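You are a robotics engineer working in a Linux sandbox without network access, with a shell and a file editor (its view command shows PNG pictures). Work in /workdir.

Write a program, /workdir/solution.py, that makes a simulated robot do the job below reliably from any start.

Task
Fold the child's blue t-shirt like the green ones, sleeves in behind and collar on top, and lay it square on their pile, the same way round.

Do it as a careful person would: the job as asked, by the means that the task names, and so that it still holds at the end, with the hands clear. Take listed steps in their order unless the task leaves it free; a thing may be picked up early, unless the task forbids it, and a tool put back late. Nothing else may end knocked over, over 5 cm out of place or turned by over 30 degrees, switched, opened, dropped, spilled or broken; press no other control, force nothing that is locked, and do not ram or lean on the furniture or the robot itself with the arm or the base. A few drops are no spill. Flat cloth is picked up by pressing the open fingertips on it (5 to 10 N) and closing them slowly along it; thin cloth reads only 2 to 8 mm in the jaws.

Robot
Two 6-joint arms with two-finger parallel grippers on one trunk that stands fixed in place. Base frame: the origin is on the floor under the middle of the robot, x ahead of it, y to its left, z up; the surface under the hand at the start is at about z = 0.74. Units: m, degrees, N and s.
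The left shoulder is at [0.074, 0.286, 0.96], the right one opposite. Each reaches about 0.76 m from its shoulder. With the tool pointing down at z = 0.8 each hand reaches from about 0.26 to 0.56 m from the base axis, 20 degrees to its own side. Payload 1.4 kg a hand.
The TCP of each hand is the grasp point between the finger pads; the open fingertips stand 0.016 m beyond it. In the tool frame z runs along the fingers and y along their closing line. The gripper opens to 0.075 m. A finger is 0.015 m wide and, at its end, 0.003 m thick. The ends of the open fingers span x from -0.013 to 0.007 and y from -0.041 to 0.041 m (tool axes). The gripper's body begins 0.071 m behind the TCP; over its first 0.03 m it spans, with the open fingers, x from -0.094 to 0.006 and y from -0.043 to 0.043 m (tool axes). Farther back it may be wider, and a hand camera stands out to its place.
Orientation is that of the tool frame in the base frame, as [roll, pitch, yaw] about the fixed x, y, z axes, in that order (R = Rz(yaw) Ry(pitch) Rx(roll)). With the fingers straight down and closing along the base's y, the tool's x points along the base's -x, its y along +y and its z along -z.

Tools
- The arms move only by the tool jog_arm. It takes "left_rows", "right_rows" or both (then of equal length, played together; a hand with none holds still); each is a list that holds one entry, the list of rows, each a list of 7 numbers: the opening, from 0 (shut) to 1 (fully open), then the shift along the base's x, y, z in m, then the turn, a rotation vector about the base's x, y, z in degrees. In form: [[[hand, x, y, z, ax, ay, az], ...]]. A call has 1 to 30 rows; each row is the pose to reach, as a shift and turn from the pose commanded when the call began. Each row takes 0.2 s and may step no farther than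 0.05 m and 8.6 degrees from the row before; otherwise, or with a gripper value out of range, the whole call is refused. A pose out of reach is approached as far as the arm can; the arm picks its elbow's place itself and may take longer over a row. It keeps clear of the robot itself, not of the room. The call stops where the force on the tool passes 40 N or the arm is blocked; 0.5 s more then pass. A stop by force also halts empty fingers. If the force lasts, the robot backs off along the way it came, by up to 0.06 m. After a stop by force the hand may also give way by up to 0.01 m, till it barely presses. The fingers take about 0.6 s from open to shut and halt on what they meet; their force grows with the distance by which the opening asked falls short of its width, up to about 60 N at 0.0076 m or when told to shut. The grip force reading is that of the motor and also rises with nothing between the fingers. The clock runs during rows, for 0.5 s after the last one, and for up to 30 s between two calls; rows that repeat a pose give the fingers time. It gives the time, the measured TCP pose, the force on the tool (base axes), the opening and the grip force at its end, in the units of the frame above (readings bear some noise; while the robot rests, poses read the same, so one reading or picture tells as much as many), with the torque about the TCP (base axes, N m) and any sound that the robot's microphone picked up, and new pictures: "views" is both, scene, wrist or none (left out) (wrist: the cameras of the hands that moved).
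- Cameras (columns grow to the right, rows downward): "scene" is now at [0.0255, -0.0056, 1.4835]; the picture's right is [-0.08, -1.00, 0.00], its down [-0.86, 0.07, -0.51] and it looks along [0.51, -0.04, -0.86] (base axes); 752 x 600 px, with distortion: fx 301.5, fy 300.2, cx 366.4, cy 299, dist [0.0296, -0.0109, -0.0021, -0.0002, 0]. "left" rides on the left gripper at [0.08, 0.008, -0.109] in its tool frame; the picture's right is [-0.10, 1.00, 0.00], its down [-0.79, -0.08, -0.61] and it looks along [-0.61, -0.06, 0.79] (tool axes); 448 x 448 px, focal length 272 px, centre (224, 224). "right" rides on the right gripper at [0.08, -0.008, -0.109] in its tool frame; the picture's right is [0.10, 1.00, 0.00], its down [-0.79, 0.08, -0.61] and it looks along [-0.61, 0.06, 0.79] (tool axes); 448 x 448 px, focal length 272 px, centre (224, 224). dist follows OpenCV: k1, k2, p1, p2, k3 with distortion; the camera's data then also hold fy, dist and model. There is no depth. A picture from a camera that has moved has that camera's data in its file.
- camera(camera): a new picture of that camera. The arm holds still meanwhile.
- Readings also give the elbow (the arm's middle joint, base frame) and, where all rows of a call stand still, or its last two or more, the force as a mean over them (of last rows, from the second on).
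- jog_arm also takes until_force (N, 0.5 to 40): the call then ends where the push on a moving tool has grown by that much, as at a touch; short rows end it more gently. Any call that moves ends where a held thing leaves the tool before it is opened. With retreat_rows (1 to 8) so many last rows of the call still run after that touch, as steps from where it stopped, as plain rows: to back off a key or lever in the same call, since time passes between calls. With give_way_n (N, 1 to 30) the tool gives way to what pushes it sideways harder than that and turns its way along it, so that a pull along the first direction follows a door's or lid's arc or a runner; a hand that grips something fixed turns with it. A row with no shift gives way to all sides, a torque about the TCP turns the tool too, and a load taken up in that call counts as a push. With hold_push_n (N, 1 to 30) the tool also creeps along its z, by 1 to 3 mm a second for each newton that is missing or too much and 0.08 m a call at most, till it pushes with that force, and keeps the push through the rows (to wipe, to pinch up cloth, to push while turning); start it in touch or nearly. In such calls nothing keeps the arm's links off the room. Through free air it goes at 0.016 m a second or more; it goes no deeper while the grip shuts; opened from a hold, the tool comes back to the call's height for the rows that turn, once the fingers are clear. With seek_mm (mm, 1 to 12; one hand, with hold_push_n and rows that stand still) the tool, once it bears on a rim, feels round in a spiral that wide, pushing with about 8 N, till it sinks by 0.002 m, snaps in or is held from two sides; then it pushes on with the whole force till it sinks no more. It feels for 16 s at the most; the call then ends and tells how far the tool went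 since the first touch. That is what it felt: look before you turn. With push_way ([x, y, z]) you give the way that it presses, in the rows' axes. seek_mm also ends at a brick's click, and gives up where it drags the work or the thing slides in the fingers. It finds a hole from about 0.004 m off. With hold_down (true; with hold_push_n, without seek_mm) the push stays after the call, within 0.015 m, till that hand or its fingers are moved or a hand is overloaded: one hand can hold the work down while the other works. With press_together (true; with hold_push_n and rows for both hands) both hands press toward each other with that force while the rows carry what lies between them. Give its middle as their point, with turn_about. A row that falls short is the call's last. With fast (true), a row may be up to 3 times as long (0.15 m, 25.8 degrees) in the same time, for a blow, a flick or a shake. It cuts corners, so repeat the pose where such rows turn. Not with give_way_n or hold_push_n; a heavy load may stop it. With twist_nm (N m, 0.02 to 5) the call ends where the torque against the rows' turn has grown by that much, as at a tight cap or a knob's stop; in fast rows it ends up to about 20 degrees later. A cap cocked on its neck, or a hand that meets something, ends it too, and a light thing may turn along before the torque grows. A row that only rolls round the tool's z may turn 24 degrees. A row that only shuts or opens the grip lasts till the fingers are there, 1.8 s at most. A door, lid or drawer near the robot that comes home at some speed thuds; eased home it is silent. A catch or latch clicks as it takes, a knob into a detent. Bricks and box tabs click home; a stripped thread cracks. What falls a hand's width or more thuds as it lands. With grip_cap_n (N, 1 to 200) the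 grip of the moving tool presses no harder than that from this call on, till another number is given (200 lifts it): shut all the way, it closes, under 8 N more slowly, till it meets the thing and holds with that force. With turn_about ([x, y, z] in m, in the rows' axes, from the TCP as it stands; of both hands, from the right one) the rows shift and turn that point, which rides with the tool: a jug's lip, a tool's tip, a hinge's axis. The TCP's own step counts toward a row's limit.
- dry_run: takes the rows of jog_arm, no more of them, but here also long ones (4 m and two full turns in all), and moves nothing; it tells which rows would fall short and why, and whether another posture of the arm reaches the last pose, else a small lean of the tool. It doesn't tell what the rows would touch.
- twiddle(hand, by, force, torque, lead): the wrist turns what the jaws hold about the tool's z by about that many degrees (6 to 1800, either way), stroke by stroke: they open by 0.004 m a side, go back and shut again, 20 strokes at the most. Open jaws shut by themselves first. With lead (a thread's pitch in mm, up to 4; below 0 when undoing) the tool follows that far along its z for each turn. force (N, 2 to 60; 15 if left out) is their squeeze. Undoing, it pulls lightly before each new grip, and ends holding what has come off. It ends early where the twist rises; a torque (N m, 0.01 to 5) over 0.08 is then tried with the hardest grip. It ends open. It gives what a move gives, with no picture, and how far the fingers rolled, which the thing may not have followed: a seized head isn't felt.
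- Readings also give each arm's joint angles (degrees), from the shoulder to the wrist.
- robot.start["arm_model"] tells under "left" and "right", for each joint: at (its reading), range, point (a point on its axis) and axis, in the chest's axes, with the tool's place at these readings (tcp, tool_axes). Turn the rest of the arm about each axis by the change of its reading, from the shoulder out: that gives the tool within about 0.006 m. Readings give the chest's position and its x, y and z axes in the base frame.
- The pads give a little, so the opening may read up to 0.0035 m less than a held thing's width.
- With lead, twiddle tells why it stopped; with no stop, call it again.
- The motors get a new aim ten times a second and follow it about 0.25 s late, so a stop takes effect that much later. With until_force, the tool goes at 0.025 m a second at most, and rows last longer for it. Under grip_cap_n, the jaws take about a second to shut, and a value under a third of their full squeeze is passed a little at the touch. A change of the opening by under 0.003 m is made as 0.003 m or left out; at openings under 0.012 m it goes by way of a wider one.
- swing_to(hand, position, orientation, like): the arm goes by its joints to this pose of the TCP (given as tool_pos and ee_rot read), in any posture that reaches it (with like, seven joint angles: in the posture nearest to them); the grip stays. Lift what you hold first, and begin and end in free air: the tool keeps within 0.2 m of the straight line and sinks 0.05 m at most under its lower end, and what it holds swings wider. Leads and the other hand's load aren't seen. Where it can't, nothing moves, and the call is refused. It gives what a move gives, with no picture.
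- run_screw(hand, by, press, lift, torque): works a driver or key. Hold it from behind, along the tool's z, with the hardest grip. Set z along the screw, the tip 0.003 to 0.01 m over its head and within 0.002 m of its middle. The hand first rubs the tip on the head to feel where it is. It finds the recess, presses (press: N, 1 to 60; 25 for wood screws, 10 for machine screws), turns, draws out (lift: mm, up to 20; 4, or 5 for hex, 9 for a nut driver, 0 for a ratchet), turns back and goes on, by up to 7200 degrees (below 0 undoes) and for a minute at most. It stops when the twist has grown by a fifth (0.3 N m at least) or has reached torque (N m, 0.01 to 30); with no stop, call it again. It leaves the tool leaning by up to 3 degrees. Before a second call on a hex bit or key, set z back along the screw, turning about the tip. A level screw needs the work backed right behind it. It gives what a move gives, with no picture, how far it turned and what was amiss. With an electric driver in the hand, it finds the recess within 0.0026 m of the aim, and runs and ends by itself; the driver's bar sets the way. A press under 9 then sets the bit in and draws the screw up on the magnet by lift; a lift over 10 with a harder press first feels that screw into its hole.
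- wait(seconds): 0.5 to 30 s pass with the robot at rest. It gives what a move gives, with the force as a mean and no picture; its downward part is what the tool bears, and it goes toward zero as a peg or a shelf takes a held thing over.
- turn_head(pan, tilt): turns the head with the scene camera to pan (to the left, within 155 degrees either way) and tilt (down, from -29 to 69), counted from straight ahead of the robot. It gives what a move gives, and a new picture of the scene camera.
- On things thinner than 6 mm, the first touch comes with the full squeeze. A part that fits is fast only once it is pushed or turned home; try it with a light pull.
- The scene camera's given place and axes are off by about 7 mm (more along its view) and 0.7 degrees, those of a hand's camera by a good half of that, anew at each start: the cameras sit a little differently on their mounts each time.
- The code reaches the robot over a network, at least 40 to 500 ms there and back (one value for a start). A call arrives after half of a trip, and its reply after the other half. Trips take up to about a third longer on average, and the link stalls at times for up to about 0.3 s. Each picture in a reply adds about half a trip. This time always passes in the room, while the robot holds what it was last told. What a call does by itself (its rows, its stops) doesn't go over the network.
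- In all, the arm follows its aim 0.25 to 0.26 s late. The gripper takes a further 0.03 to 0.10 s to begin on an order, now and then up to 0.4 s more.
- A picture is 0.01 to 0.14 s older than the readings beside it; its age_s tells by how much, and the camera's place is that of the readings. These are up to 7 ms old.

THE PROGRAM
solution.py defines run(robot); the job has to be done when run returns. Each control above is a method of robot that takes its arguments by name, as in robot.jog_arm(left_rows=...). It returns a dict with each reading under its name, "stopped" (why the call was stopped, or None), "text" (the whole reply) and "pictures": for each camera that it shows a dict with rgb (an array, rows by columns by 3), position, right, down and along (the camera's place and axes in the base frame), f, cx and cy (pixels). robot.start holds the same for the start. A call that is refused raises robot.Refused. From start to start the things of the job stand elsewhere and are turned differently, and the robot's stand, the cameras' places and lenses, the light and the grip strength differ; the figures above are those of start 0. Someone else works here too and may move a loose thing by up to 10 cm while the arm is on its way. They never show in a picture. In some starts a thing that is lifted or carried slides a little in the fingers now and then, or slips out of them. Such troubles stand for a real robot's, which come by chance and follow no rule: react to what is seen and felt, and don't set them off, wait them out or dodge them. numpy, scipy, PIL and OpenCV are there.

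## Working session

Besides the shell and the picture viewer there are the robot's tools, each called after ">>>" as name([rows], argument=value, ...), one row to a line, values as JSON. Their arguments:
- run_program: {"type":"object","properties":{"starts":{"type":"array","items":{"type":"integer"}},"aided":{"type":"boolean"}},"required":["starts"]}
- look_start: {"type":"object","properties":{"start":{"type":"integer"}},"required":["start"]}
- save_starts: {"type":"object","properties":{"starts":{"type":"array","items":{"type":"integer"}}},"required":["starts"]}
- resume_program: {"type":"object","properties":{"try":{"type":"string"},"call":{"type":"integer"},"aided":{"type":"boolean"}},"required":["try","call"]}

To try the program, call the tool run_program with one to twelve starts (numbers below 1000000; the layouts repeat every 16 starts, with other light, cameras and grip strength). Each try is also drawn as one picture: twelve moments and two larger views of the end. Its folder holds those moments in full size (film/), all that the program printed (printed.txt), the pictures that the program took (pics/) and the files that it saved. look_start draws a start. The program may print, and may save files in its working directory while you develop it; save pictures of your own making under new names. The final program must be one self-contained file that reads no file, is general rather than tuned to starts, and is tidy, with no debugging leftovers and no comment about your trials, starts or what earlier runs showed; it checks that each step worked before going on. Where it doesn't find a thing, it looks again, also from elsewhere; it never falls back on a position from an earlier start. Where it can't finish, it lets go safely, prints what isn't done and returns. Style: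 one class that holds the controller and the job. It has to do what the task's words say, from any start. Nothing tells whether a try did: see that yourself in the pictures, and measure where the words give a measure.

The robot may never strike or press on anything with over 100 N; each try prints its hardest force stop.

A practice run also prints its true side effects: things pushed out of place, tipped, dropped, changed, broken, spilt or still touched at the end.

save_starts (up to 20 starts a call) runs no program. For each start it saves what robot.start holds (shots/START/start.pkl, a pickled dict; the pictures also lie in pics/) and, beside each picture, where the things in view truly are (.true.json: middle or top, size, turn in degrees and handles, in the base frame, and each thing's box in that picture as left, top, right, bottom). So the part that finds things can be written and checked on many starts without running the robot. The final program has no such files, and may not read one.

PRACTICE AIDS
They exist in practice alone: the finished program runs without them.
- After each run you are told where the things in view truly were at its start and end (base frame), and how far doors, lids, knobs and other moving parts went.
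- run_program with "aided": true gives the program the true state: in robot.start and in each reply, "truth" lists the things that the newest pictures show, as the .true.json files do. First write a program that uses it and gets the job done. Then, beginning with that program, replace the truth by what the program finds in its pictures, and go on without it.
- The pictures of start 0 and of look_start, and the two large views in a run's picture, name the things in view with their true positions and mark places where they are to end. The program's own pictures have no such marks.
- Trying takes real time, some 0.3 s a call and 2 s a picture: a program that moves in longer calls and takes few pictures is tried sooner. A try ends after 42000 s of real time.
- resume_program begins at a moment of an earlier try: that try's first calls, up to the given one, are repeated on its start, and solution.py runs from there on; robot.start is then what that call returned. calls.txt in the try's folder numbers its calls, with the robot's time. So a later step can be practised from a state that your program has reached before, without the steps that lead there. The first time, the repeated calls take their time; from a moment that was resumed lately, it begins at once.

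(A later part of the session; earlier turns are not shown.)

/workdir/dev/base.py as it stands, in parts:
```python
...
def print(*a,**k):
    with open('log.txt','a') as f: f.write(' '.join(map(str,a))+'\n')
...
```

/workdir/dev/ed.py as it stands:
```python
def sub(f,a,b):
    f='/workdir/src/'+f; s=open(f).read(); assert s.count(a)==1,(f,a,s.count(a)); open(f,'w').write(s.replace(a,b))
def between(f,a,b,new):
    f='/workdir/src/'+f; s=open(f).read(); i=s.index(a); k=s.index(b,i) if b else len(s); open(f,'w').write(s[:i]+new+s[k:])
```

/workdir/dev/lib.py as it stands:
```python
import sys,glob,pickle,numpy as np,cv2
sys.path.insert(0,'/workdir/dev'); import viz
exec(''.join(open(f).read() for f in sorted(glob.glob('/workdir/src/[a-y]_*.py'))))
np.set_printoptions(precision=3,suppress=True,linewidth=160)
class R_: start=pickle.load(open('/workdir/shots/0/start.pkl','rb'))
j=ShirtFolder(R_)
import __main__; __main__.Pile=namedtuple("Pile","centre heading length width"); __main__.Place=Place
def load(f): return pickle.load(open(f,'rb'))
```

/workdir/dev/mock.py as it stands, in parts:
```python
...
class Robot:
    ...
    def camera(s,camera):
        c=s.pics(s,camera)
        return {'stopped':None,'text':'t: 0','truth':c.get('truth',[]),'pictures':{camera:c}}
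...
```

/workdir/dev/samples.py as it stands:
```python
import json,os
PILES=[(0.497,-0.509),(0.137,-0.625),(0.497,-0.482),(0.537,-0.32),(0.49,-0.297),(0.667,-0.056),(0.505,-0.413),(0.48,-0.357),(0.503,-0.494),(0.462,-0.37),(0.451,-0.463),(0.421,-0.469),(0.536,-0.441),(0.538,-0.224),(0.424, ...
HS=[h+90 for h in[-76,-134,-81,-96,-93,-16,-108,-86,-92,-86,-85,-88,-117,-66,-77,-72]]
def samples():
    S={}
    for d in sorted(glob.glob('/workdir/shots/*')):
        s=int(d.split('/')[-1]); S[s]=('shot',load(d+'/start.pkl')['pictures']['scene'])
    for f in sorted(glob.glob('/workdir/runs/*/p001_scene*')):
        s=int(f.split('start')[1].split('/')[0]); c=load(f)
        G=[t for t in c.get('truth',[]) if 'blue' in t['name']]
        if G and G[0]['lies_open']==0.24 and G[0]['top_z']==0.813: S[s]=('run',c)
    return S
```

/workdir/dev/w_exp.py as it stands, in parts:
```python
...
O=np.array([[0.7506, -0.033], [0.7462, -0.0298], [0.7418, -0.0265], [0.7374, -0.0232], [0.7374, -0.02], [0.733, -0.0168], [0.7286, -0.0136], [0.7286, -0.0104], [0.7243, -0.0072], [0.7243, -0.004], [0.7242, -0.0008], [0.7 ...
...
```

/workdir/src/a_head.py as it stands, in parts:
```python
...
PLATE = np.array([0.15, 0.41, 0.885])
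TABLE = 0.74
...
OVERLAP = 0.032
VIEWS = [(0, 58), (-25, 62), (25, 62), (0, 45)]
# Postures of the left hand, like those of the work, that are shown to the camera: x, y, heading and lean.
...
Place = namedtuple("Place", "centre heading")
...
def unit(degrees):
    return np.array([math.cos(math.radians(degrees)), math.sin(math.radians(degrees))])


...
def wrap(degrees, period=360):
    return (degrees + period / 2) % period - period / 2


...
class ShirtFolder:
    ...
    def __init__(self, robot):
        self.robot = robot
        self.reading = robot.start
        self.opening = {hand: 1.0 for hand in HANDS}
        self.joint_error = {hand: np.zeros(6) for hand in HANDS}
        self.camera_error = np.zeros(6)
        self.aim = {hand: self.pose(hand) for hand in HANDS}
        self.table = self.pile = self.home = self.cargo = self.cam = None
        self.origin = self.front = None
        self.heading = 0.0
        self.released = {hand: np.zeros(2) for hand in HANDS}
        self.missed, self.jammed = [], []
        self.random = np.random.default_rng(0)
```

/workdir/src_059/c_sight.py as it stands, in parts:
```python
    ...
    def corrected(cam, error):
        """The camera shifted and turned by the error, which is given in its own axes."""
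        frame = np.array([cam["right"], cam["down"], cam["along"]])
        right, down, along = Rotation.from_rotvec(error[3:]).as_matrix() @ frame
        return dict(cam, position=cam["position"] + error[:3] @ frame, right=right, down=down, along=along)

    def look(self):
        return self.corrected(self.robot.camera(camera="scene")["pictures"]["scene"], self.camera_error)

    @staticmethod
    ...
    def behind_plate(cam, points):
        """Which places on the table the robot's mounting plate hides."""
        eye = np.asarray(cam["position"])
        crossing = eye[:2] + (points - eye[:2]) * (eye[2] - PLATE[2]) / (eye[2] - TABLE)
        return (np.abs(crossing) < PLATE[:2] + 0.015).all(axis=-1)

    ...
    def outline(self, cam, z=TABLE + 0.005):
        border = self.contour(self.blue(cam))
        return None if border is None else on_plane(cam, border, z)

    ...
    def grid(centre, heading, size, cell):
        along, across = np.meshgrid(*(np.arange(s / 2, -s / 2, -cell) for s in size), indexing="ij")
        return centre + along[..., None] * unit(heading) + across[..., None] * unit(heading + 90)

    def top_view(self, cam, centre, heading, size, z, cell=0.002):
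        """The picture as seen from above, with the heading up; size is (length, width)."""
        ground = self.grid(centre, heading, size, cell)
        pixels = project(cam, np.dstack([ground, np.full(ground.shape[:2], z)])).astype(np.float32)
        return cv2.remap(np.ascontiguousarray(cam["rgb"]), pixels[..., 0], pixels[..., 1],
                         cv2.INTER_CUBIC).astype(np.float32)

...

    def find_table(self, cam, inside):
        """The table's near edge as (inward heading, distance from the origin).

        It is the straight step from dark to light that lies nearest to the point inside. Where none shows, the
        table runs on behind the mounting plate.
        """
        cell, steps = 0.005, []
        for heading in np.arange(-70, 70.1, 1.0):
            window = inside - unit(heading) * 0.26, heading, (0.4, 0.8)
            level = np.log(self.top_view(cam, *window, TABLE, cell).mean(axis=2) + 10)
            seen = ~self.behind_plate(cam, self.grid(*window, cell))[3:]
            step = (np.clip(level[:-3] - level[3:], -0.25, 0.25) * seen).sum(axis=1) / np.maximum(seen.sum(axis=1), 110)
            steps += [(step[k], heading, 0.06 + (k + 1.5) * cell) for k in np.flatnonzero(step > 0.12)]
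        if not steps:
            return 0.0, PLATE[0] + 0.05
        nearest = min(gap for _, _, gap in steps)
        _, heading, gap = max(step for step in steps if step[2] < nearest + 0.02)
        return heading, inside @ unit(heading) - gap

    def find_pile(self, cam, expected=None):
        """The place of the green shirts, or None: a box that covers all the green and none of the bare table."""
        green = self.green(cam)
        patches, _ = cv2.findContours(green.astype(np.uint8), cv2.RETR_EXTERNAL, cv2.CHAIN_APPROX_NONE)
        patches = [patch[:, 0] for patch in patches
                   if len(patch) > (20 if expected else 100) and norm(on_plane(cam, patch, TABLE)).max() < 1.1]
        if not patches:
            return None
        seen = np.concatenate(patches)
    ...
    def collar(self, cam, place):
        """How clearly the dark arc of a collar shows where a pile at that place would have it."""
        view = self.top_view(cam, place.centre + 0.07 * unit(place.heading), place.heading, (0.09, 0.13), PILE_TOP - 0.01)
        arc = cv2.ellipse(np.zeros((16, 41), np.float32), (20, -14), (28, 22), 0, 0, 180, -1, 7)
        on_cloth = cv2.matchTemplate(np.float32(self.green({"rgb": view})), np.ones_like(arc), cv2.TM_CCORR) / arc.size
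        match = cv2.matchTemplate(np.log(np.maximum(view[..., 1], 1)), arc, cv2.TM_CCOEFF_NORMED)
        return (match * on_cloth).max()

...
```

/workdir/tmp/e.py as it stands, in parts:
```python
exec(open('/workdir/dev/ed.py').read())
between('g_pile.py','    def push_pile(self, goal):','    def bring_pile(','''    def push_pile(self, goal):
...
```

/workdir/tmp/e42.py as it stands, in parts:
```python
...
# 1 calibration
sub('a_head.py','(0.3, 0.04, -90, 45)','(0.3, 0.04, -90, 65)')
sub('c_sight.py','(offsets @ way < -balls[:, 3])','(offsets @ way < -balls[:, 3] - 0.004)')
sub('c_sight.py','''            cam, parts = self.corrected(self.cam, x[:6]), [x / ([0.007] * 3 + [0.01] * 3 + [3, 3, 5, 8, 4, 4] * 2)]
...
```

```bash
cd /workdir; cat > /tmp/e4.py <<'EOF'
exec(open('/workdir/dev/ed.py').read())
sub('c_sight.py','''    def look(self):
        return self.corrected(self.robot.camera(camera="scene")["pictures"]["scene"], self.camera_error)
''','''    def balanced(self, cam):
        """The picture without the colour cast that the first one showed; glare stays white."""
        rgb = cam["rgb"].astype(np.float32)
        if self.cast is None:
            self.cast = np.median((rgb + 1) / (rgb[..., 1:2] + 1), axis=(0, 1)) / WARM_GREY
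        return dict(cam, rgb=np.minimum(rgb / self.cast, 255 / self.cast.max()))

    def look(self):
        return self.balanced(self.corrected(self.robot.camera(camera="scene")["pictures"]["scene"], self.camera_error))
''')
sub('a_head.py','self.table = self.pile = self.home = self.cargo = self.cam = None','self.cam = self.cast = None\n        self.table = self.pile = self.home = self.cargo = None')
sub('a_head.py','VIEWS = [','# The colour that a picture as a whole is balanced to.\nWARM_GREY = np.float32([1.03, 1.0, 0.9])\nVIEWS = [')
EOF
python /tmp/e4.py; cat > /tmp/c2.py <<'EOF'
exec(open('/workdir/dev/lib.py').read()); exec(open('/workdir/dev/samples.py').read())
S=samples(); E=[]
for s,(kind,c) in S.items():
    if kind!='run' or s%16==1: continue
    j.cast=None; b=j.balanced(c); p=j.find_pile(b); h=HS[s%16]
    e=[*(p.centre-PILES[s%16])*1000,wrap(p.heading-h)]; m=j.collar(b,p),j.collar(b,Place(p.centre-0.012*unit(p.heading),p.heading+180)); E.append([*e,*m])
    if abs(e[2])>5 or max(map(abs,e[:2]))>30 or m[0]-m[1]<0.2: print(s,np.round(e),np.round(m,2))
print(len(E),np.percentile(E,[0,5,50,95,100],axis=0).round(2))
EOF
python /tmp/c2.py
```

```text
93 [[-24.37 -16.21  -3.28   0.59   0.18]
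 [-15.44 -13.43  -2.12   0.69   0.29]
 [  0.34   3.06  -0.74   0.76   0.38]
 [ 16.86  21.08   1.19   0.8    0.48]
 [ 24.54  28.26   2.21   0.83   0.54]]
```

```bash
cd /workdir; grep -E '^(CAL|TABLE|RES)' -A0 runs/060_start306/log.txt | cut -c1-250; grep -E 'plan|TURN_OVER|STOP|DRAG|^pinch' runs/060_start306/log.txt | grep -v 'w3[0-9]\.\|w4[0-9]\.\|w5[0-9]\.\|w6[0-9]\.' | cut -c1-170 | head -75; python dev/viz.py 6 270 'runs/060_start306/p*_spread*' 2>&1 | tail -1
```

```text
CAL [-2.507  7.189 -8.073  3.009 -4.024 -2.396] {'left': ([-0.032, -0.376,  0.799, -0.159,  1.28 , -0.553]), 'right': ([-0.627,  0.379, -0.397,  1.554,  0.066,  1.653])}
--
TABLE (0.0, 0.356) [0.376 0.   ] -0.0
RES left [0.5 0.3 0.2 0.6 0.4 0.7 0.3 0.7 0.6 0.6]
RES right [ 0.5  0.7  0.4  0.2  3.8  1.1 10.6  1.6  0.9  0.7]
   plan [0.569 0.006] [ 0.609 -0.258] True [4, 3] [0.042, 0.041]
pinch<hang t=88.2 w=141 |l [ 0.575 -0.008  0.752] e[ 18 -11  24] F[ 3 -2  3] w5.5 |r [ 0.605 -0.245  0.747] e[14  4 18] F[2 0 4] w2.9
TURN_OVER  None
   plan [0.396 0.087] [ 0.523 -0.179] True [1, 0] [0.011, 0.006]
pinch<hang t=123.2 w=408 |l [0.408 0.083 0.743] e[12 -5 10] F[-1  0  2] w2.9 |r [ 0.527 -0.168  0.744] e[13  5 13] F[0 0 3] w4.1
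TURN_OVER  turned
   plan [0.668 0.016] [ 0.391 -0.079] True [0, 1] [0.025, 0.017]
pinch<hang t=159.6 w=705 |l [0.655 0.014 0.751] e[15 -8 25] F[-8  2  4] w2.9 |r [ 0.391 -0.066  0.744] e[ 7  9 10] F[4 3 3] w3.2
TURN_OVER  laid
   plan [0.567 0.19 ] [ 0.379 -0.039] True [3, 4] [0.049, 0.052]
pinch<hang t=187.8 w=897 |l [0.556 0.18  0.745] e[ 9 -5 14] F[-1  1  2] w3.5 |r [ 0.391 -0.041  0.745] e[10  4 12] F[0 0 4] w1.7
TURN_OVER  None
   plan [0.423 0.017] [ 0.614 -0.233] True [1, 2] [0.004, 0.011]
pinch<hang t=218.7 w=1110 |l [0.441 0.02  0.748] e[18 -9 16] F[2 0 4] w3.2 |r [ 0.615 -0.225  0.749] e[11  0 20] F[4 2 3] w3.5
TURN_OVER  None
   plan [ 0.364 -0.067] [ 0.816 -0.079] False [3, 2] [0.009, 0.079]
   plan [ 0.816 -0.079] [ 0.364 -0.067] False [2, 3] [0.079, 0.009]
   plan [0.421 0.003] [ 0.816 -0.079] False [3, 2] [0.092, 0.079]
   plan [ 0.816 -0.079] [0.421 0.003] False [2, 3] [0.079, 0.092]
   plan [0.421 0.003] [ 0.853 -0.159] False [3, 2] [0.092, 0.027]
   plan [ 0.853 -0.159] [0.421 0.003] False [2, 3] [0.027, 0.092]
   plan [0.808 0.177] [ 0.816 -0.079] False [1, 2] [0.02, 0.079]
   plan [ 0.816 -0.079] [0.808 0.177] False [2, 1] [0.079, 0.02]
   plan [ 0.364 -0.067] [ 0.853 -0.159] False [3, 2] [0.009, 0.027]
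   plan [ 0.853 -0.159] [ 0.364 -0.067] False [2, 3] [0.027, 0.009]
   plan [0.517 0.239] [ 0.364 -0.067] True [0, 3] [0.003, 0.009]
pinch<hang t=248.3 w=1278 |l [0.521 0.23  0.742] e[10 -2 10] F[-2  0  3] w2.9 |r [ 0.377 -0.066  0.745] e[12  6 11] F[1 2 3] w3.8
TURN_OVER  None
   plan [0.406 0.02 ] [ 0.805 -0.092] False [2, 3] [0.09, 0.071]
   plan [ 0.805 -0.092] [0.406 0.02 ] False [3, 2] [0.071, 0.09]
   plan [0.406 0.02 ] [ 0.817 -0.163] False [2, 3] [0.09, 0.015]
   plan [ 0.817 -0.163] [0.406 0.02 ] False [3, 2] [0.015, 0.09]
   plan [ 0.344 -0.036] [ 0.805 -0.092] False [2, 3] [0.011, 0.071]
   plan [ 0.805 -0.092] [ 0.344 -0.036] False [3, 2] [0.071, 0.011]
   plan [0.805 0.171] [ 0.805 -0.092] False [0, 3] [0.003, 0.071]
   plan [ 0.805 -0.092] [0.805 0.171] False [3, 0] [0.071, 0.003]
   plan [ 0.344 -0.036] [ 0.817 -0.163] False [2, 3] [0.011, 0.015]
   plan [ 0.817 -0.163] [ 0.344 -0.036] False [3, 2] [0.015, 0.011]
   plan [ 0.805 -0.092] [ 0.502 -0.192] False [3, 4] [0.071, 0.057]
   plan [ 0.502 -0.192] [ 0.805 -0.092] False [4, 3] [0.057, 0.071]
   plan [0.406 0.02 ] [ 0.604 -0.213] True [2, 4] [0.09, 0.048]
pinch<hang t=278.4 w=1413 |l [0.407 0.008 0.744] e[ 9 -9 11] F[ 1 -2  4] w2.9 |r [ 0.603 -0.205  0.748] e[12  0 18] F[5 2 3] w2.0
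TURN_OVER  None
   plan [0.544 0.22 ] [ 0.427 -0.008] True [1, 0] [0.009, 0.026]
pinch<hang t=307.7 w=1567 |l [0.548 0.21  0.742] e[12 -3 11] F[ 0 -1  3] w3.5 |r [ 0.439 -0.006  0.747] e[12  7 16] F[2 2 4] w4.9
TURN_OVER  turned
   plan [ 0.58  -0.035] [ 0.407 -0.072] False [0, 1] [0.014, 0.006]
   plan [0.331 0.217] [ 0.614 -0.025] False [2, 3] [0.035, 0.034]
   plan [ 0.614 -0.025] [0.331 0.217] False [3, 2] [0.034, 0.035]
   plan [0.331 0.217] [ 0.407 -0.072] False [2, 1] [0.035, 0.006]
   plan [ 0.407 -0.072] [0.331 0.217] False [1, 2] [0.006, 0.035]
   plan [0.291 0.199] [ 0.614 -0.025] False [2, 3] [0.009, 0.034]
   plan [ 0.614 -0.025] [0.291 0.199] False [3, 2] [0.034, 0.009]
   plan [0.331 0.217] [ 0.58  -0.035] False [2, 0] [0.035, 0.014]
   plan [ 0.58  -0.035] [0.331 0.217] False [0, 2] [0.014, 0.035]
   plan [0.291 0.199] [ 0.407 -0.072] False [2, 1] [0.009, 0.006]
   plan [ 0.407 -0.072] [0.291 0.199] False [1, 2] [0.006, 0.009]
   plan [0.291 0.199] [ 0.58  -0.035] False [2, 0] [0.009, 0.014]
   plan [ 0.58  -0.035] [0.291 0.199] False [0, 2] [0.014, 0.009]
   plan [0.331 0.217] [0.606 0.088] False [2, 3] [0.035, 0.105]
   plan [0.606 0.088] [0.331 0.217] False [3, 2] [0.105, 0.035]
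   plan [0.291 0.199] [0.606 0.088] False [2, 3] [0.009, 0.105]
   plan [0.606 0.088] [0.291 0.199] False [3, 2] [0.105, 0.009]
pinch<drag_in t=344.4 w=1814 |r [0.586 0.093 0.758] e[12 16 32] F[-1 -1  4] w2.3
DRAG_IN  None
TURN_OVER  None
   plan [0.494 0.125] [ 0.572 -0.203] True [2, 0] [0.057, 0.082]
pinch<hang t=370.2 w=1957 |l [0.503 0.133 0.743] e[10 -1 11] F[-1  1  3] w3.5 |r [ 0.572 -0.191  0.744] e[12  4 14] F[-2  0  3] w2.9
TURN_OVER  None
   plan [0.552 0.06 ] [ 0.63  -0.188] True [1, 3] [0.011, 0.005]
pinch<hang t=400.6 w=2143 |l [0.561 0.057 0.747] e[12 -4 18] F[0 0 2] w2.6 |r [ 0.628 -0.18   0.747] e[ 4  5 19] F[-2  0  5] w2.3
TURN_OVER  None
   plan [0.804 0.159] [0.532 0.135] False [1, 2] [0.015, 0.094]
   plan [0.532 0.135] [0.804 0.159] False [2, 1] [0.094, 0.015]
   plan [0.804 0.159] [ 0.748 -0.069] False [1, 3] [0.015, 0.089]
```

View /workdir/tmp/r.png

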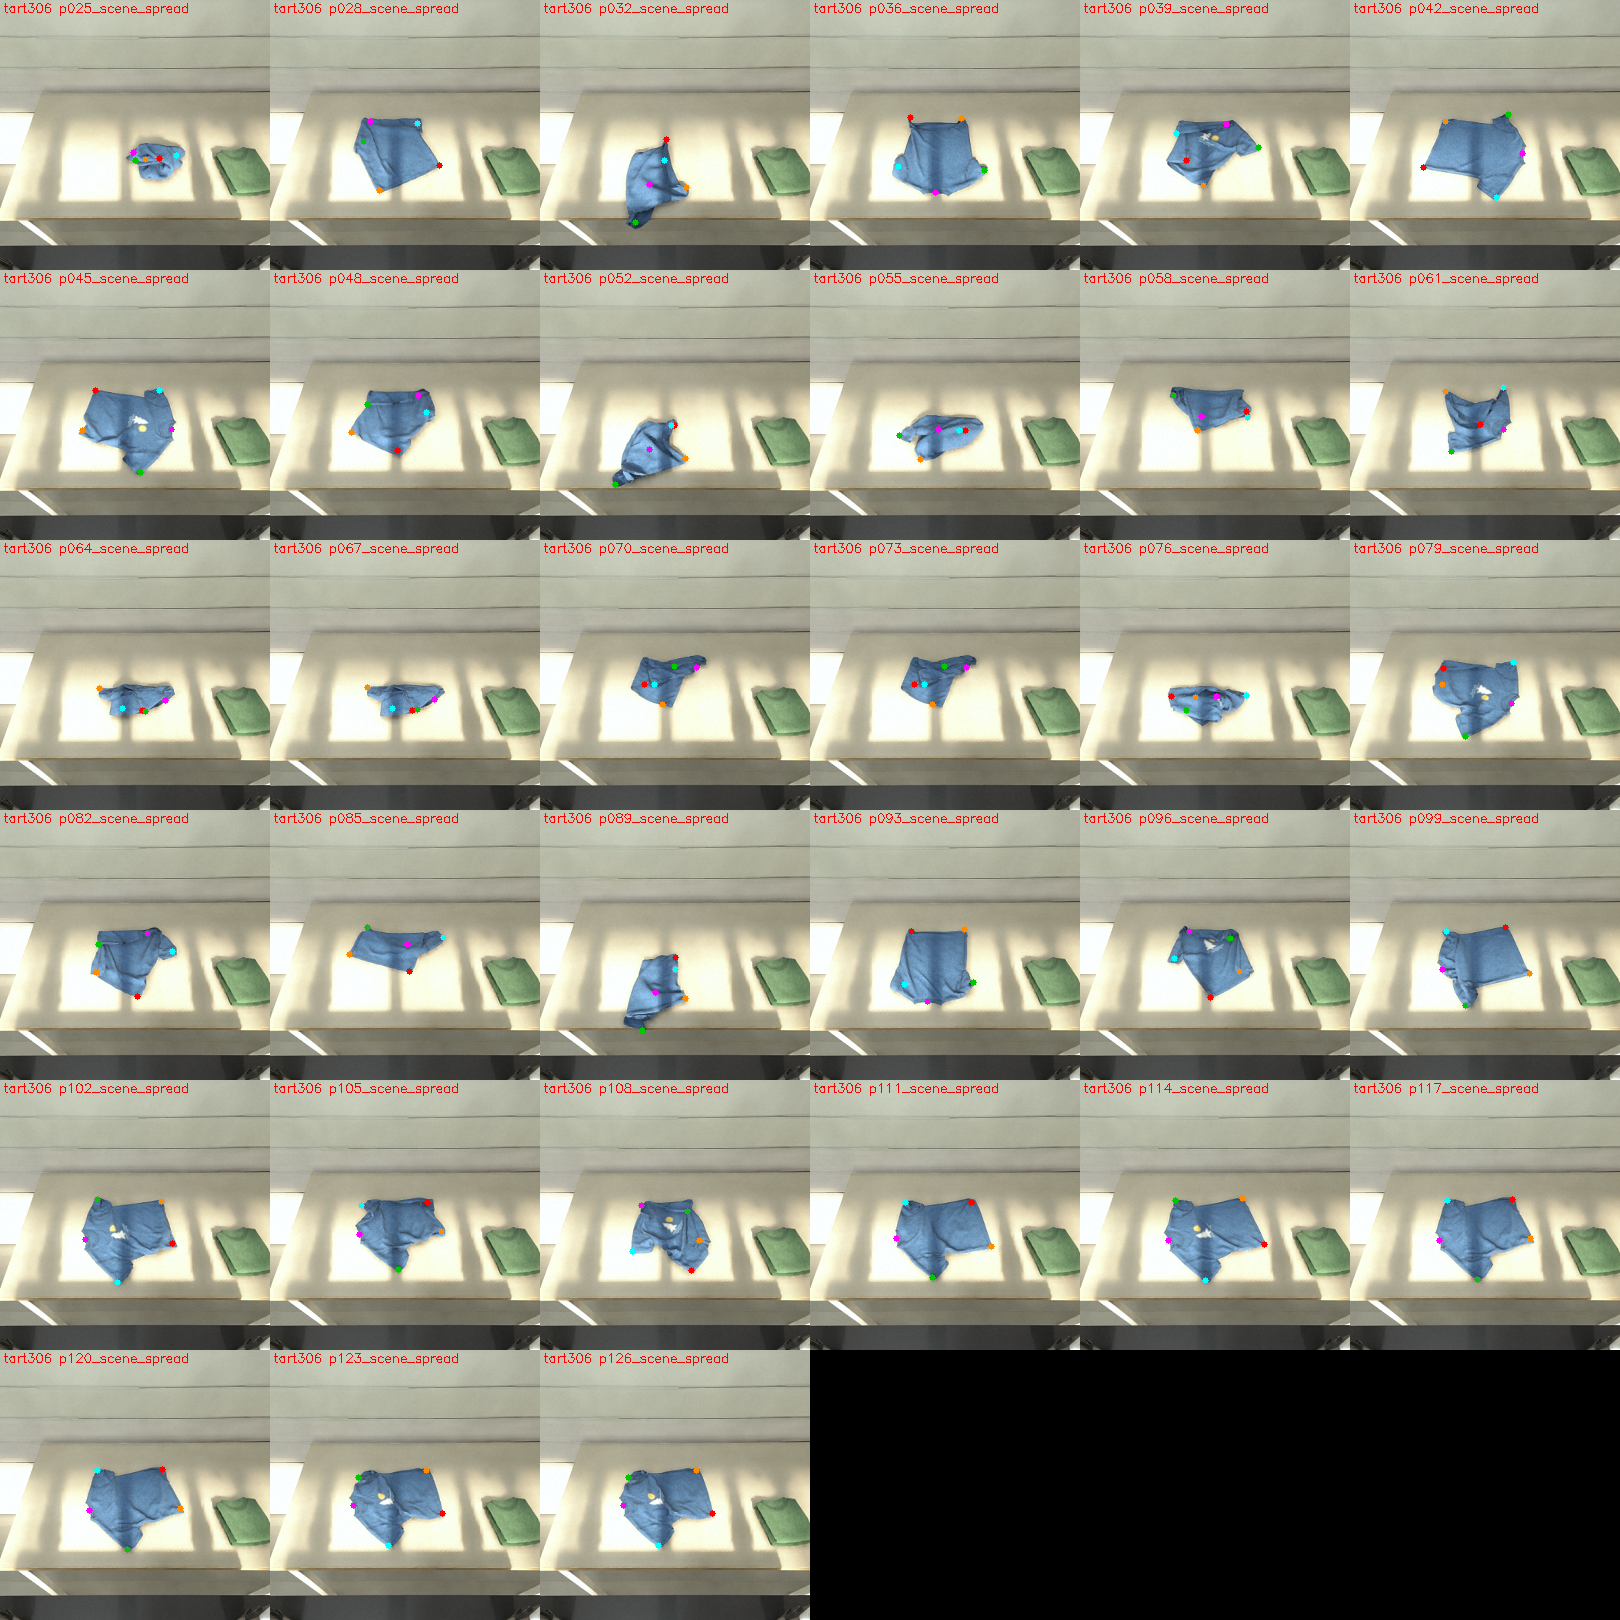

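```bash
cd /workdir; cat > /tmp/t.py <<'EOF'
exec(open('/workdir/dev/lib.py').read()); exec(open('/workdir/dev/samples.py').read())
S=samples(); L={}
for s,(kind,c) in S.items():
    j.cast=None; b=j.balanced(c); O=j.outline(b)
    if O is None: continue
    L.setdefault(s%16,[]).append((s,kind[0],*j.find_table(b,O.mean(0))))
for k in sorted(L):
    m=np.median([x[2:] for x in L[k]],axis=0); print(k,len(L[k]),m,[(x[0],x[1],int(x[2]),round(float(x[3]),3)) for x in L[k] if abs(x[2]-m[0])>4 or abs(x[3]-m[1])>0.03])
ims=[]
for s in (306,2,500,52,502,213,321,305,220,221,315,200,304,311,313,314):
    j.cast=None; b=j.balanced(S[s][1]); h={1:-45,5:45}.get(s%16,0); ims.append(cv2.putText(np.clip(j.top_view(b,unit(h)*0.32,h,(0.3,0.8),TABLE,0.002),0,255).astype(np.uint8),str(s),(5,20),0,0.6,(255,0,0)))
cv2.imwrite('/workdir/tmp/r.png',np.vstack([np.hstack(ims[k:k+4]) for k in range(0,16,4)])[...,::-1])
EOF
python /tmp/t.py
```

```text
0 13 [0.  0.2] []
1 23 [-44.     0.29] [(1, 's', -65, 0.061), (513, 's', 0, 0.2), (561, 's', 0, 0.2), (577, 's', 0, 0.2)]
2 11 [0.    0.294] [(306, 'r', 0, 0.368)]
3 14 [0.    0.291] []
4 11 [0.    0.295] []
5 24 [44.     0.247] []
6 12 [-1.     0.295] []
7 11 [0.  0.2] []
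8 8 [-0.5    0.245] []
9 12 [0.  0.2] []
10 11 [0.  0.2] []
11 11 [-1.     0.238] []
12 13 [0.    0.246] []
13 12 [0.5   0.243] []
14 10 [0.  0.2] []
15 9 [0.  0.2] []<string>:500: RuntimeWarning: invalid value encountered in log
```

View /workdir/tmp/r.png

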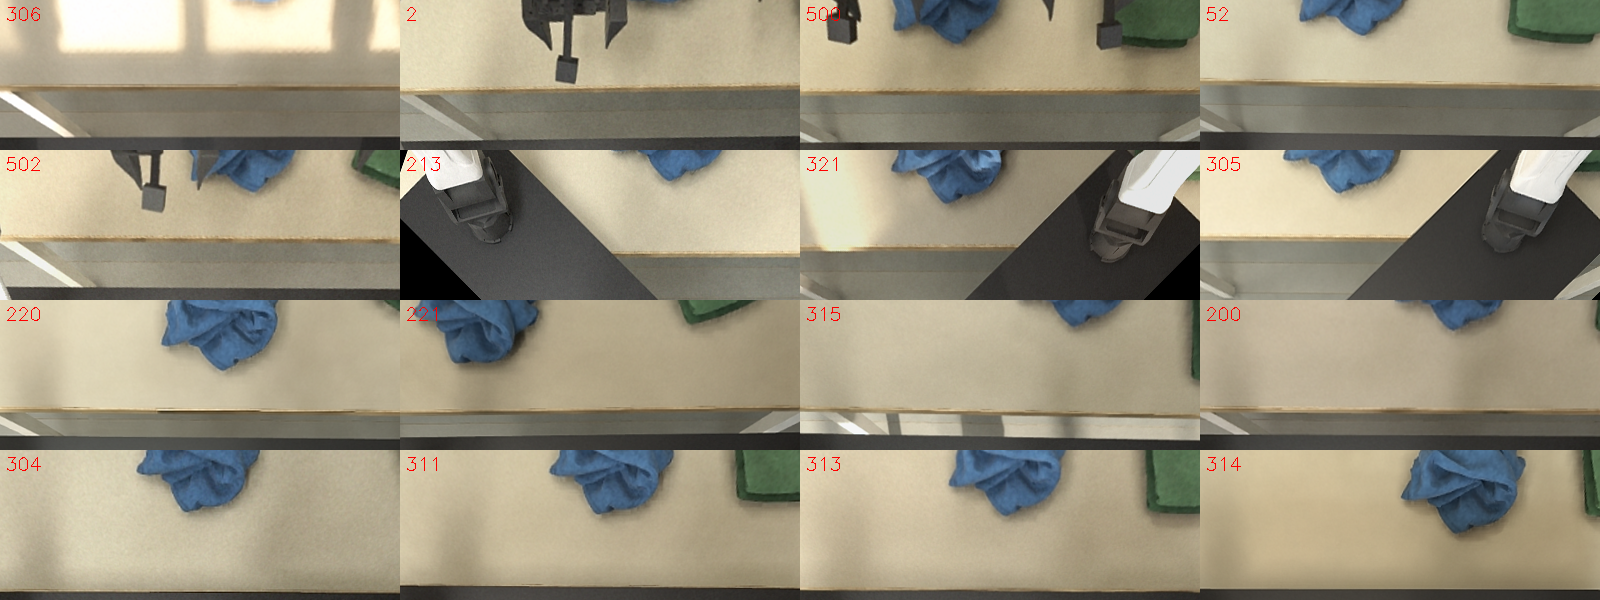

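```bash
cd /workdir; cat > /tmp/e5.py <<'EOF'
exec(open('/workdir/dev/ed.py').read())
sub('c_sight.py','255 / self.cast.max()))','255 / self.cast.max()).round().astype(np.uint8))')
between('c_sight.py','    def find_table(','    def find_pile(','''    def find_table(self, cam, inside):
        """The table's near edge as (inward heading, distance from the origin), sought on this side of a point inside.

        Its rim shows as a thin, straight line of a warmer colour. Where none shows, the mounting plate hides it.
        """
        cell, lines = 0.004, [(0.03, 0.0, PLATE[0] + 0.05)]
        for heading in np.arange(-70, 70.1, 0.5):
            window = inside - unit(heading) * 0.26, heading, (0.4, 0.8)
            red, _, blue = np.log(self.top_view(cam, *window, TABLE, cell) + 10).transpose(2, 0, 1)
            warmth, ground = red - blue, self.grid(*window, cell)[3:-3]
            rim = np.clip(warmth[3:-3] - np.maximum(warmth[:-6], warmth[6:]), -0.1, 0.1)
            seen = ~self.behind_plate(cam, ground)
            strength = (rim * seen).sum(axis=1) / np.maximum(seen.sum(axis=1), 120)
            lines.append((strength.max(), heading, ground[strength.argmax(), 0] @ unit(heading)))
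        self.lines = lines
        return max(lines)[1:]

''')
EOF
python /tmp/e5.py; cat > /tmp/t.py <<'EOF'
exec(open('/workdir/dev/lib.py').read()); exec(open('/workdir/dev/samples.py').read())
S=samples(); L={}
for s,(kind,c) in S.items():
    j.cast=None; b=j.balanced(c); O=j.outline(b)
    if O is None: continue
    t=j.find_table(b,O.mean(0)); L.setdefault(s%16,[]).append((s,kind[0],*t,max(j.lines[1:])[0],max(l[0] for l in j.lines[1:] if abs(l[1]-t[0])>6 or abs(l[2]-t[1])>0.04)))
for k in sorted(L):
    m=np.median([x[2:] for x in L[k]],axis=0); print(k,len(L[k]),m,'weakest',min(x[4] for x in L[k] if x[1]=='r').round(3),min(x[4] for x in L[k]).round(3),'false',max(x[5] for x in L[k]).round(3),[(x[0],x[1],int(x[2]),round(float(x[3]),3)) for x in L[k] if abs(x[2]-m[0])>4 or abs(x[3]-m[1])>0.03])
EOF
python /tmp/t.py
```

```text
0 13 [0.   0.2  0.01 0.01] weakest 0.003 0.0 false 0.013 []
1 23 [-45.      0.285   0.1     0.01 ] weakest 0.068 0.039 false 0.033 [(1, 's', -45, 0.133)]
2 11 [0.    0.292 0.1   0.003] weakest 0.091 0.089 false 0.008 []
3 14 [0.    0.288 0.1   0.005] weakest 0.1 0.1 false 0.008 []
4 11 [-0.5    0.291  0.1    0.004] weakest 0.1 0.093 false 0.009 []
5 24 [45.     0.243  0.1    0.011] weakest 0.036 0.036 false 0.035 []
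6 12 [0.    0.291 0.1   0.004] weakest 0.094 0.094 false 0.01 []
7 11 [0.    0.2   0.005 0.005] weakest 0.005 0.001 false 0.007 []
8 8 [0.    0.246 0.1   0.005] weakest 0.1 0.093 false 0.012 []
9 12 [0.    0.2   0.006 0.006] weakest 0.003 0.001 false 0.016 []
10 11 [0.    0.2   0.009 0.009] weakest 0.009 0.005 false 0.029 []
11 11 [0.    0.237 0.1   0.003] weakest 0.1 0.095 false 0.006 []
12 13 [0.    0.243 0.1   0.002] weakest 0.093 0.093 false 0.017 []
13 12 [0.    0.237 0.1   0.017] weakest 0.099 0.087 false 0.028 []
14 10 [0.    0.2   0.02  0.009] weakest 0.004 0.002 false 0.018 []
15 9 [0.    0.2   0.022 0.01 ] weakest 0.011 0.003 false 0.013 []
```

```bash
cd /workdir; sed -i 's/-0.1, 0.1)$/-0.15, 0.15)/' src/c_sight.py; cat > /tmp/t2.py <<'EOF'
exec(open('/workdir/dev/lib.py').read()); exec(open('/workdir/dev/samples.py').read())
S=samples(); L=[]
for s,(kind,c) in S.items():
    if s%16 not in(1,5,10,13): continue
    j.cast=None; b=j.balanced(c); O=j.outline(b)
    t=j.find_table(b,O.mean(0)); f=max(l for l in j.lines[1:] if abs(l[1]-t[0])>10 or abs(l[2]-t[1])>0.04); L.append((max(j.lines[1:])[0] if s%16!=10 else 1,s,kind,t,f,b))
L.sort(key=lambda x:x[0]); M=sorted(L,key=lambda x:-x[4][0])
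for x in L[:6]+M[:6]: print(round(x[0],3),x[1:3],np.round(x[3],3),np.round(x[4],3))
cv2.imwrite('/workdir/tmp/r.png',np.hstack([x[5]['rgb'] for x in L if x[2]=='run'][:2])[...,::-1])
EOF
python /tmp/t2.py
```

```text
0.045 (1, 'shot') [-42.5     0.288] [  0.039 -45.      0.133]
0.048 (245, 'run') [46.     0.241] [ 0.019 52.5    0.197]
0.089 (501, 'shot') [46.     0.233] [ 0.008 -0.5    0.198]
0.092 (533, 'shot') [45.5    0.239] [  0.033 -33.     -0.128]
0.092 (565, 'shot') [45.5   0.24] [ 0.018 43.5    0.057]
0.097 (5, 'shot') [45.     0.238] [ 0.016 42.5    0.056]
0.045 (1, 'shot') [-42.5     0.288] [  0.039 -45.      0.133]
0.092 (533, 'shot') [45.5    0.239] [  0.033 -33.     -0.128]
0.149 (573, 'shot') [0.    0.238] [  0.03  -34.     -0.183]
0.138 (109, 'run') [-0.5    0.235] [ 0.03  -9.5    0.009]
0.15 (525, 'shot') [0.    0.236] [  0.03  -27.5    -0.122]
1 (538, 'shot') [0.  0.2] [  0.023 -55.     -0.052]
```

View /workdir/tmp/r.png

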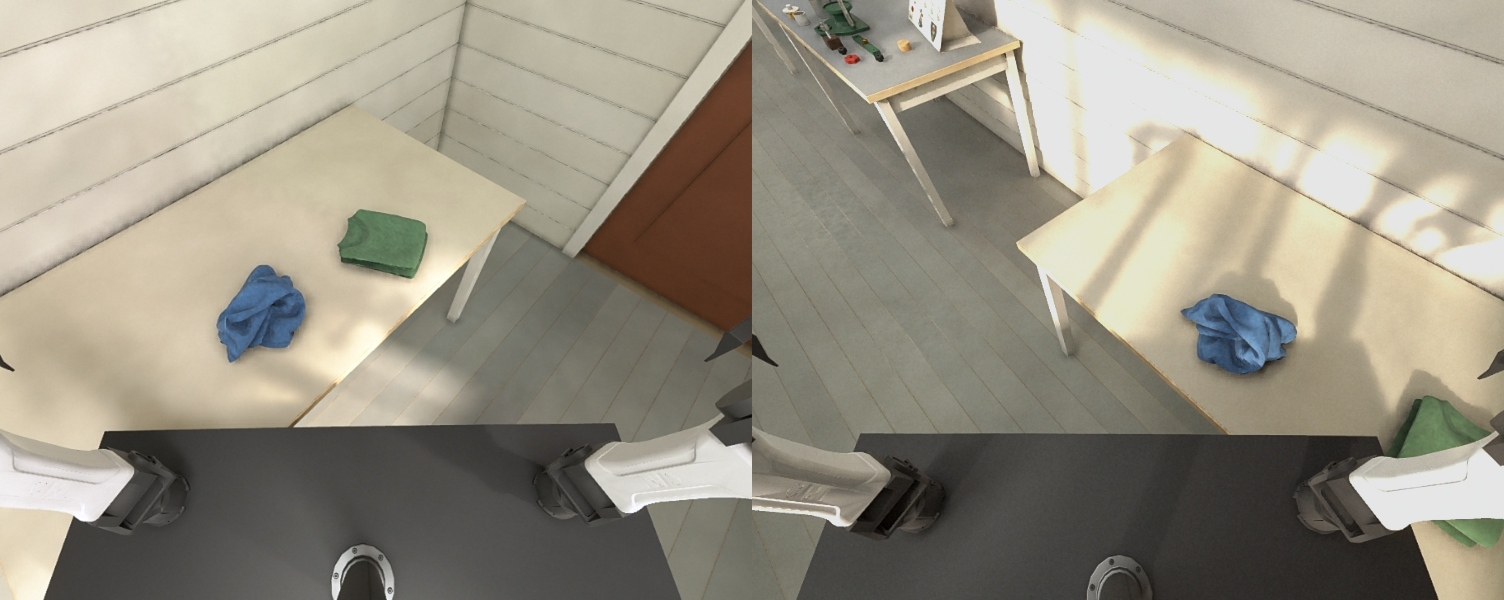

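```bash
cd /workdir; cat > /tmp/e6.py <<'EOF'
exec(open('/workdir/dev/ed.py').read())
between('c_sight.py','        Its rim shows as','    def find_pile(','''        Unlike a shadow's border, it shows as a thin line of a warmer colour and as a sharp step in brightness.
        Where no edge shows, the mounting plate hides it.
        """
        cell, hidden = 0.004, PLATE[0] + 0.05
        lines = [(0.025, 0.0, hidden)]
        for heading in np.arange(-70, 70.1, 0.5):
            window = inside - unit(heading) * 0.26, heading, (0.4, 0.8)
            red, _, blue = np.log(self.top_view(cam, *window, TABLE, cell) + 10).transpose(2, 0, 1)
            warmth, step, ground = red - blue, red[:-2] - red[2:], self.grid(*window, cell)[3:-3]
            rim = np.clip(warmth[3:-3] - np.maximum(warmth[:-6], warmth[6:]), -0.15, 0.15)
            sharp = np.clip(step[2:-2] - np.abs(step[:-4]) - np.abs(step[4:]), 0, 0.2)
            seen = ~self.behind_plate(cam, ground)
            strengths = ((rim + 0.3 * sharp) * seen).sum(axis=1) / np.maximum(seen.sum(axis=1), 120)
            lines += [(strength, heading, distance) for strength, distance in zip(strengths, ground[:, 0] @ unit(heading))
                      if distance > hidden]
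        self.lines = lines
        return max(lines)[1:]

''')
EOF
python /tmp/e6.py; python /tmp/t.py
```

```text
0 13 [0.  0.2 0.  0. ] weakest -0.002 -0.002 false 0.01 []
1 23 [-45.      0.288   0.154   0.018] weakest 0.115 0.06 false 0.035 []
2 11 [0.    0.292 0.182 0.031] weakest 0.172 0.143 false 0.048 []
3 14 [0.    0.288 0.178 0.027] weakest 0.166 0.161 false 0.052 []
4 11 [-0.5    0.291  0.18   0.03 ] weakest 0.164 0.157 false 0.043 []
5 24 [45.     0.242  0.162  0.008] weakest 0.084 0.084 false 0.037 []
6 12 [-0.25   0.293  0.183  0.03 ] weakest 0.16 0.154 false 0.086 []
7 11 [ 0.     0.2   -0.001 -0.001] weakest -0.001 -0.001 false 0.002 []
8 8 [-0.5    0.247  0.178  0.017] weakest 0.177 0.173 false 0.047 []
9 12 [0.    0.2   0.001 0.001] weakest -0.001 -0.001 false 0.008 []
10 11 [ 0.     0.2    0.007 -0.   ] weakest 0.004 -0.0 false 0.002 []
11 11 [-0.5    0.235  0.188  0.002] weakest 0.158 0.158 false 0.027 []
12 13 [0.    0.243 0.194 0.003] weakest 0.17 0.17 false 0.042 []
13 12 [0.    0.239 0.182 0.001] weakest 0.181 0.167 false 0.03 []
14 10 [0.    0.2   0.02  0.001] weakest -0.001 -0.001 false 0.005 []
15 9 [0.    0.2   0.001 0.   ] weakest -0.002 -0.002 false 0.006 []
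```

```bash
cd /workdir; cat > /tmp/e7.py <<'EOF'
exec(open('/workdir/dev/ed.py').read())
sub('c_sight.py','        self.lines = lines\n','')
sub('c_sight.py','[(0.025, 0.0, hidden)]','[(0.035, 0.0, hidden)]')
EOF
python /tmp/e7.py; cat dev/parts.py dev/big.py; sed -n 1,60p dev/viz.py
```

```text
"""parts.py RUNS: the flaw's parts on table and pile, with sheets"""
import sys,glob,re,inspect; exec(open('/workdir/dev/lib.py').read()); ims=[]
import textwrap
s=open('/workdir/src/f_fold.py').read(); s=textwrap.dedent(s[s.index('    def flaw'):s.index('    def fold(')])
s=s[:s.index('    return max(np.abs')]+'    return np.r_[((bulk + size) / 2 + [0.01, 0.005] - FOLDED)*1000, sticking_out*1000, empty*100, cells[~blue][:, 1].mean()*1000, np.abs(fine - coarse).mean()*1000]\n'
exec(s.replace('def flaw','def parts'))
for run in sys.argv[1:]:
  for d in sorted(glob.glob(f'/workdir/runs/{run}_*')):
    n=None; st=False
    for l in open(d+'/log.txt'):
        if m:=re.match(r'\s+pic(\d+)',l): n=int(m[1])
        if l.startswith('STACK  True'): st=True
        if l.startswith('FOLD_COLLAR'): st=False
        if l.startswith('FLAW') and st is not None:
            for f in glob.glob(f'{d}/p{n:03d}_*'):
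                c=j.cam=load(f); z=PILE_TOP if st else TABLE; O=j.outline(c,z+(0.012 if st else 0.018)); h=-78*c['origin'][1]
                p=parts(j,O,h,z); print(d[-12:],n,'pile ' if st else 'table',np.round(p),round(float(j.flaw(O,h,z)),2))
                ctr=j.rectangle(O)[0]; im=np.ascontiguousarray(j.top_view(c,ctr,0,(0.33,0.33),z+0.012,0.0015).clip(0,255).astype(np.uint8)); cv2.putText(im,d[-12:].replace('start','')+' %.2f'%j.flaw(O,h,z),(3,12),0,.5,(255,0,0),1)
                for k,col in zip(viz.keys(c),viz.COL): cv2.circle(im,tuple(((0.165-(k[:2]-ctr))/0.0015).astype(int)[::-1].tolist()),3,col,-1)
                ims.append(im)
            if st: st=None
viz.sheet(ims,8,'/workdir/tmp/r.png')
"""big.py GLOBS: large top views of packets"""
import sys,glob; exec(open('/workdir/dev/lib.py').read()); ims=[]
for g in sys.argv[1:]:
  for f in sorted(glob.glob('/workdir/runs/'+g)):
    c=load(f); K=viz.keys(c); z=K[:,2].mean()+0.003; O=j.outline(c,z); ctr=(O.min(0)+O.max(0))/2; S=max(0.33,np.ptp(O,axis=0).max()+0.04)
    im=np.ascontiguousarray(j.top_view(c,ctr,0,(S,S),z,S/399.5).clip(0,255).astype(np.uint8)); cv2.putText(im,f[14:].replace('start','').replace('_scene',''),(3,12),0,.5,(255,0,0),1)
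    for k,col in zip(K,viz.COL): cv2.circle(im,tuple(((S/2-(k[:2]-ctr))/S*400).astype(int)[::-1].tolist()),3,col,-1)
    ims.append(im)
viz.sheet(ims,4,'/workdir/tmp/r.png')
import numpy as np, cv2, pickle, json
def project(cam,P):
    d=np.asarray(P,float)-cam['position']
    z=d@np.array(cam['along']); x=d@np.array(cam['right'])/z; y=d@np.array(cam['down'])/z
    if 'dist' in cam:
        k1,k2,p1,p2,k3=cam['dist']; r2=np.minimum(x*x+y*y,4); g=1+k1*r2+k2*r2**2+k3*r2**3
        x,y=x*g+2*p1*x*y+p2*(r2+2*x*x),y*g+p1*(r2+2*y*y)+2*p2*x*y
    return np.stack([cam['cx']+cam['f']*x,cam['cy']+cam.get('fy',cam['f'])*y],-1)
def top(cam,z=0.742,res=0.002,xr=(-0.1,1.0),yr=(-0.9,0.8)):
    X,Y=np.meshgrid(np.arange(xr[1],xr[0],-res),np.arange(yr[1],yr[0],-res),indexing='ij')
    uv=project(cam,np.stack([X,Y,np.full_like(X,z)],-1)).astype(np.float32)
    return cv2.remap(np.ascontiguousarray(cam['rgb']),uv[...,0],uv[...,1],cv2.INTER_CUBIC), (lambda p:(int(round((yr[1]-p[1])/res)),int(round((xr[1]-p[0])/res))))
def load(png):
    c=json.load(open(png[:-4]+'.json')); c['rgb']=cv2.imread(png)[...,::-1]; return c
def sheet(ims,n,path):
    h=max(i.shape[0] for i in ims); w=max(i.shape[1] for i in ims)
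    W=np.zeros((h*((len(ims)+n-1)//n),w*n,3),np.uint8)
    for k,i in enumerate(ims): W[k//n*h:k//n*h+i.shape[0],k%n*w:k%n*w+i.shape[1]]=i
    cv2.imwrite(path,W[...,::-1])
COL=[(255,0,0),(255,140,0),(0,200,0),(0,255,255),(255,0,255)]
def keys(c):
    for t in c.get('truth',[]):
        if 'blue' in t['name']: return np.array(t['own_corners']+[t['neck']])
    return []
def show(f,mode='raw',size=400,crop=None,zoom=None):
    c=pickle.load(open(f,'rb')); K=keys(c)
    if mode=='top':
        if zoom:
            w=float(zoom); b=[t for t in c['truth'] if 'blue' in t['name']][0]; x,y=b['centre'][:2]
            im,px=top(c,z=b['centre'][2],res=w/size,xr=(x-w/2,x+w/2-1e-6),yr=(y-w/2,y+w/2-1e-6)); im=im.copy()
        else: im,px=top(c,res=0.75/size,xr=(0.15,0.9),yr=(-0.35,0.4) if crop is None else crop); im=im.copy()
        for k,col in zip(K,COL): cv2.circle(im,px(k),3,col,-1)
    else:
        im=np.ascontiguousarray(c['rgb']); o=np.zeros(2)
        if 'dist' in c:
            x0,y0,w=crop or (176,40,400); im=im[y0:y0+w,x0:x0+w]; o=np.array([x0,y0])
        k_=size/im.shape[0]; im=cv2.resize(im,None,fx=k_,fy=k_,interpolation=cv2.INTER_CUBIC)
        for k,col in zip(K,COL): cv2.circle(im,tuple(((project(c,k)-o)*k_).astype(int).tolist()),3,col,-1)
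        for h,t in c.get('tips',{}).items(): cv2.drawMarker(im,tuple(np.clip((project(c,t)-o)*k_,-1e4,1e4).astype(int).tolist()),(255,255,0),0,8)
    cv2.putText(im,f.split('/')[-2][-7:]+' '+f.split('/')[-1][:-4],(3,12),0,.42,(255,0,0),1)
    return im
if __name__=='__main__':
    import sys,glob
    n=int(sys.argv[1]); size=int(sys.argv[2]); ims=[]
    for a in sys.argv[3:]:
        mode='raw'
        if a.startswith('top:'): mode='top'; a=a[4:]
        for f in sorted(glob.glob(a)): ims.append(show(f,mode,size))
    sheet(ims,n,'/workdir/tmp/r.png')
```

```bash
cd /workdir; sed -i 's/+ \[0.01, 0.005\] - FOLDED/+ [0.003, 0.005 - flank] - FOLDED/' dev/parts.py; python dev/parts.py 060
```

```text
060_start304 53 table [-21.   9.   8.  12.   5.  26.] 1.07
060_start304 61 pile  [-15.  15.   4.   9.   4.  17.] 0.76
060_start305 61 table [-18.   5.  12.  17.  -8.  30.] 0.93
060_start305 70 pile  [-15.  12.  10.  13. -10.  26.] 0.82
060_start309 87 table [-8. 25.  8. 18. 16. 25.] 1.23
060_start309 128 table [-16.  -4.   6.  14.  15.  24.] 0.83
060_start309 136 pile  [-18.   3.  10.  13.   3.  33.] 1.04
060_start311 67 table [-14.   9.   4.  10.  15.  20.] 0.85
060_start311 81 pile  [-14.  22.  11.  15.  13.  23.] 1.12
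060_start311 128 table [-15.  -7.   8.  17.  14.  37.] 1.15
060_start311 136 pile  [-19.  12.   4.  14.  13.  29.] 0.94
060_start313 59 table [-17.  -4.   8.  15.   3.  19.] 0.87
060_start313 67 pile  [-15.  -2.   6.  10.   4.  21.] 0.76
060_start314 53 table [-13.   6.   5.  14.   4.  16.] 0.68
060_start314 61 pile  [-12.   9.   4.  11.   2.  23.] 0.71
060_start315 53 table [-16.  -5.   5.  13.  -4.  18.] 0.8
060_start315 61 pile  [-20.   1.   4.   9.  -6.  18.] 0.99
060_start315 93 table [-16.  -1.   6.  13.   6.  19.] 0.82
060_start315 101 pile  [-18.   3.   4.   9.   9.  17.] 0.9
060_start318 56 table [-9.  6.  6. 12.  9. 24.] 0.76
060_start318 64 pile  [ 0. 12.  6. 11. 13. 22.] 0.69
060_start319 53 table [-6. -6.  5. 11.  7. 27.] 0.86
060_start319 61 pile  [-4. -1.  3. 10.  9. 25.] 0.79
060_start325 53 table [-19.   2.  11.  16.   9.  17.] 0.95
060_start325 61 pile  [-13.   4.   7.  11.  10.  23.] 0.72
```

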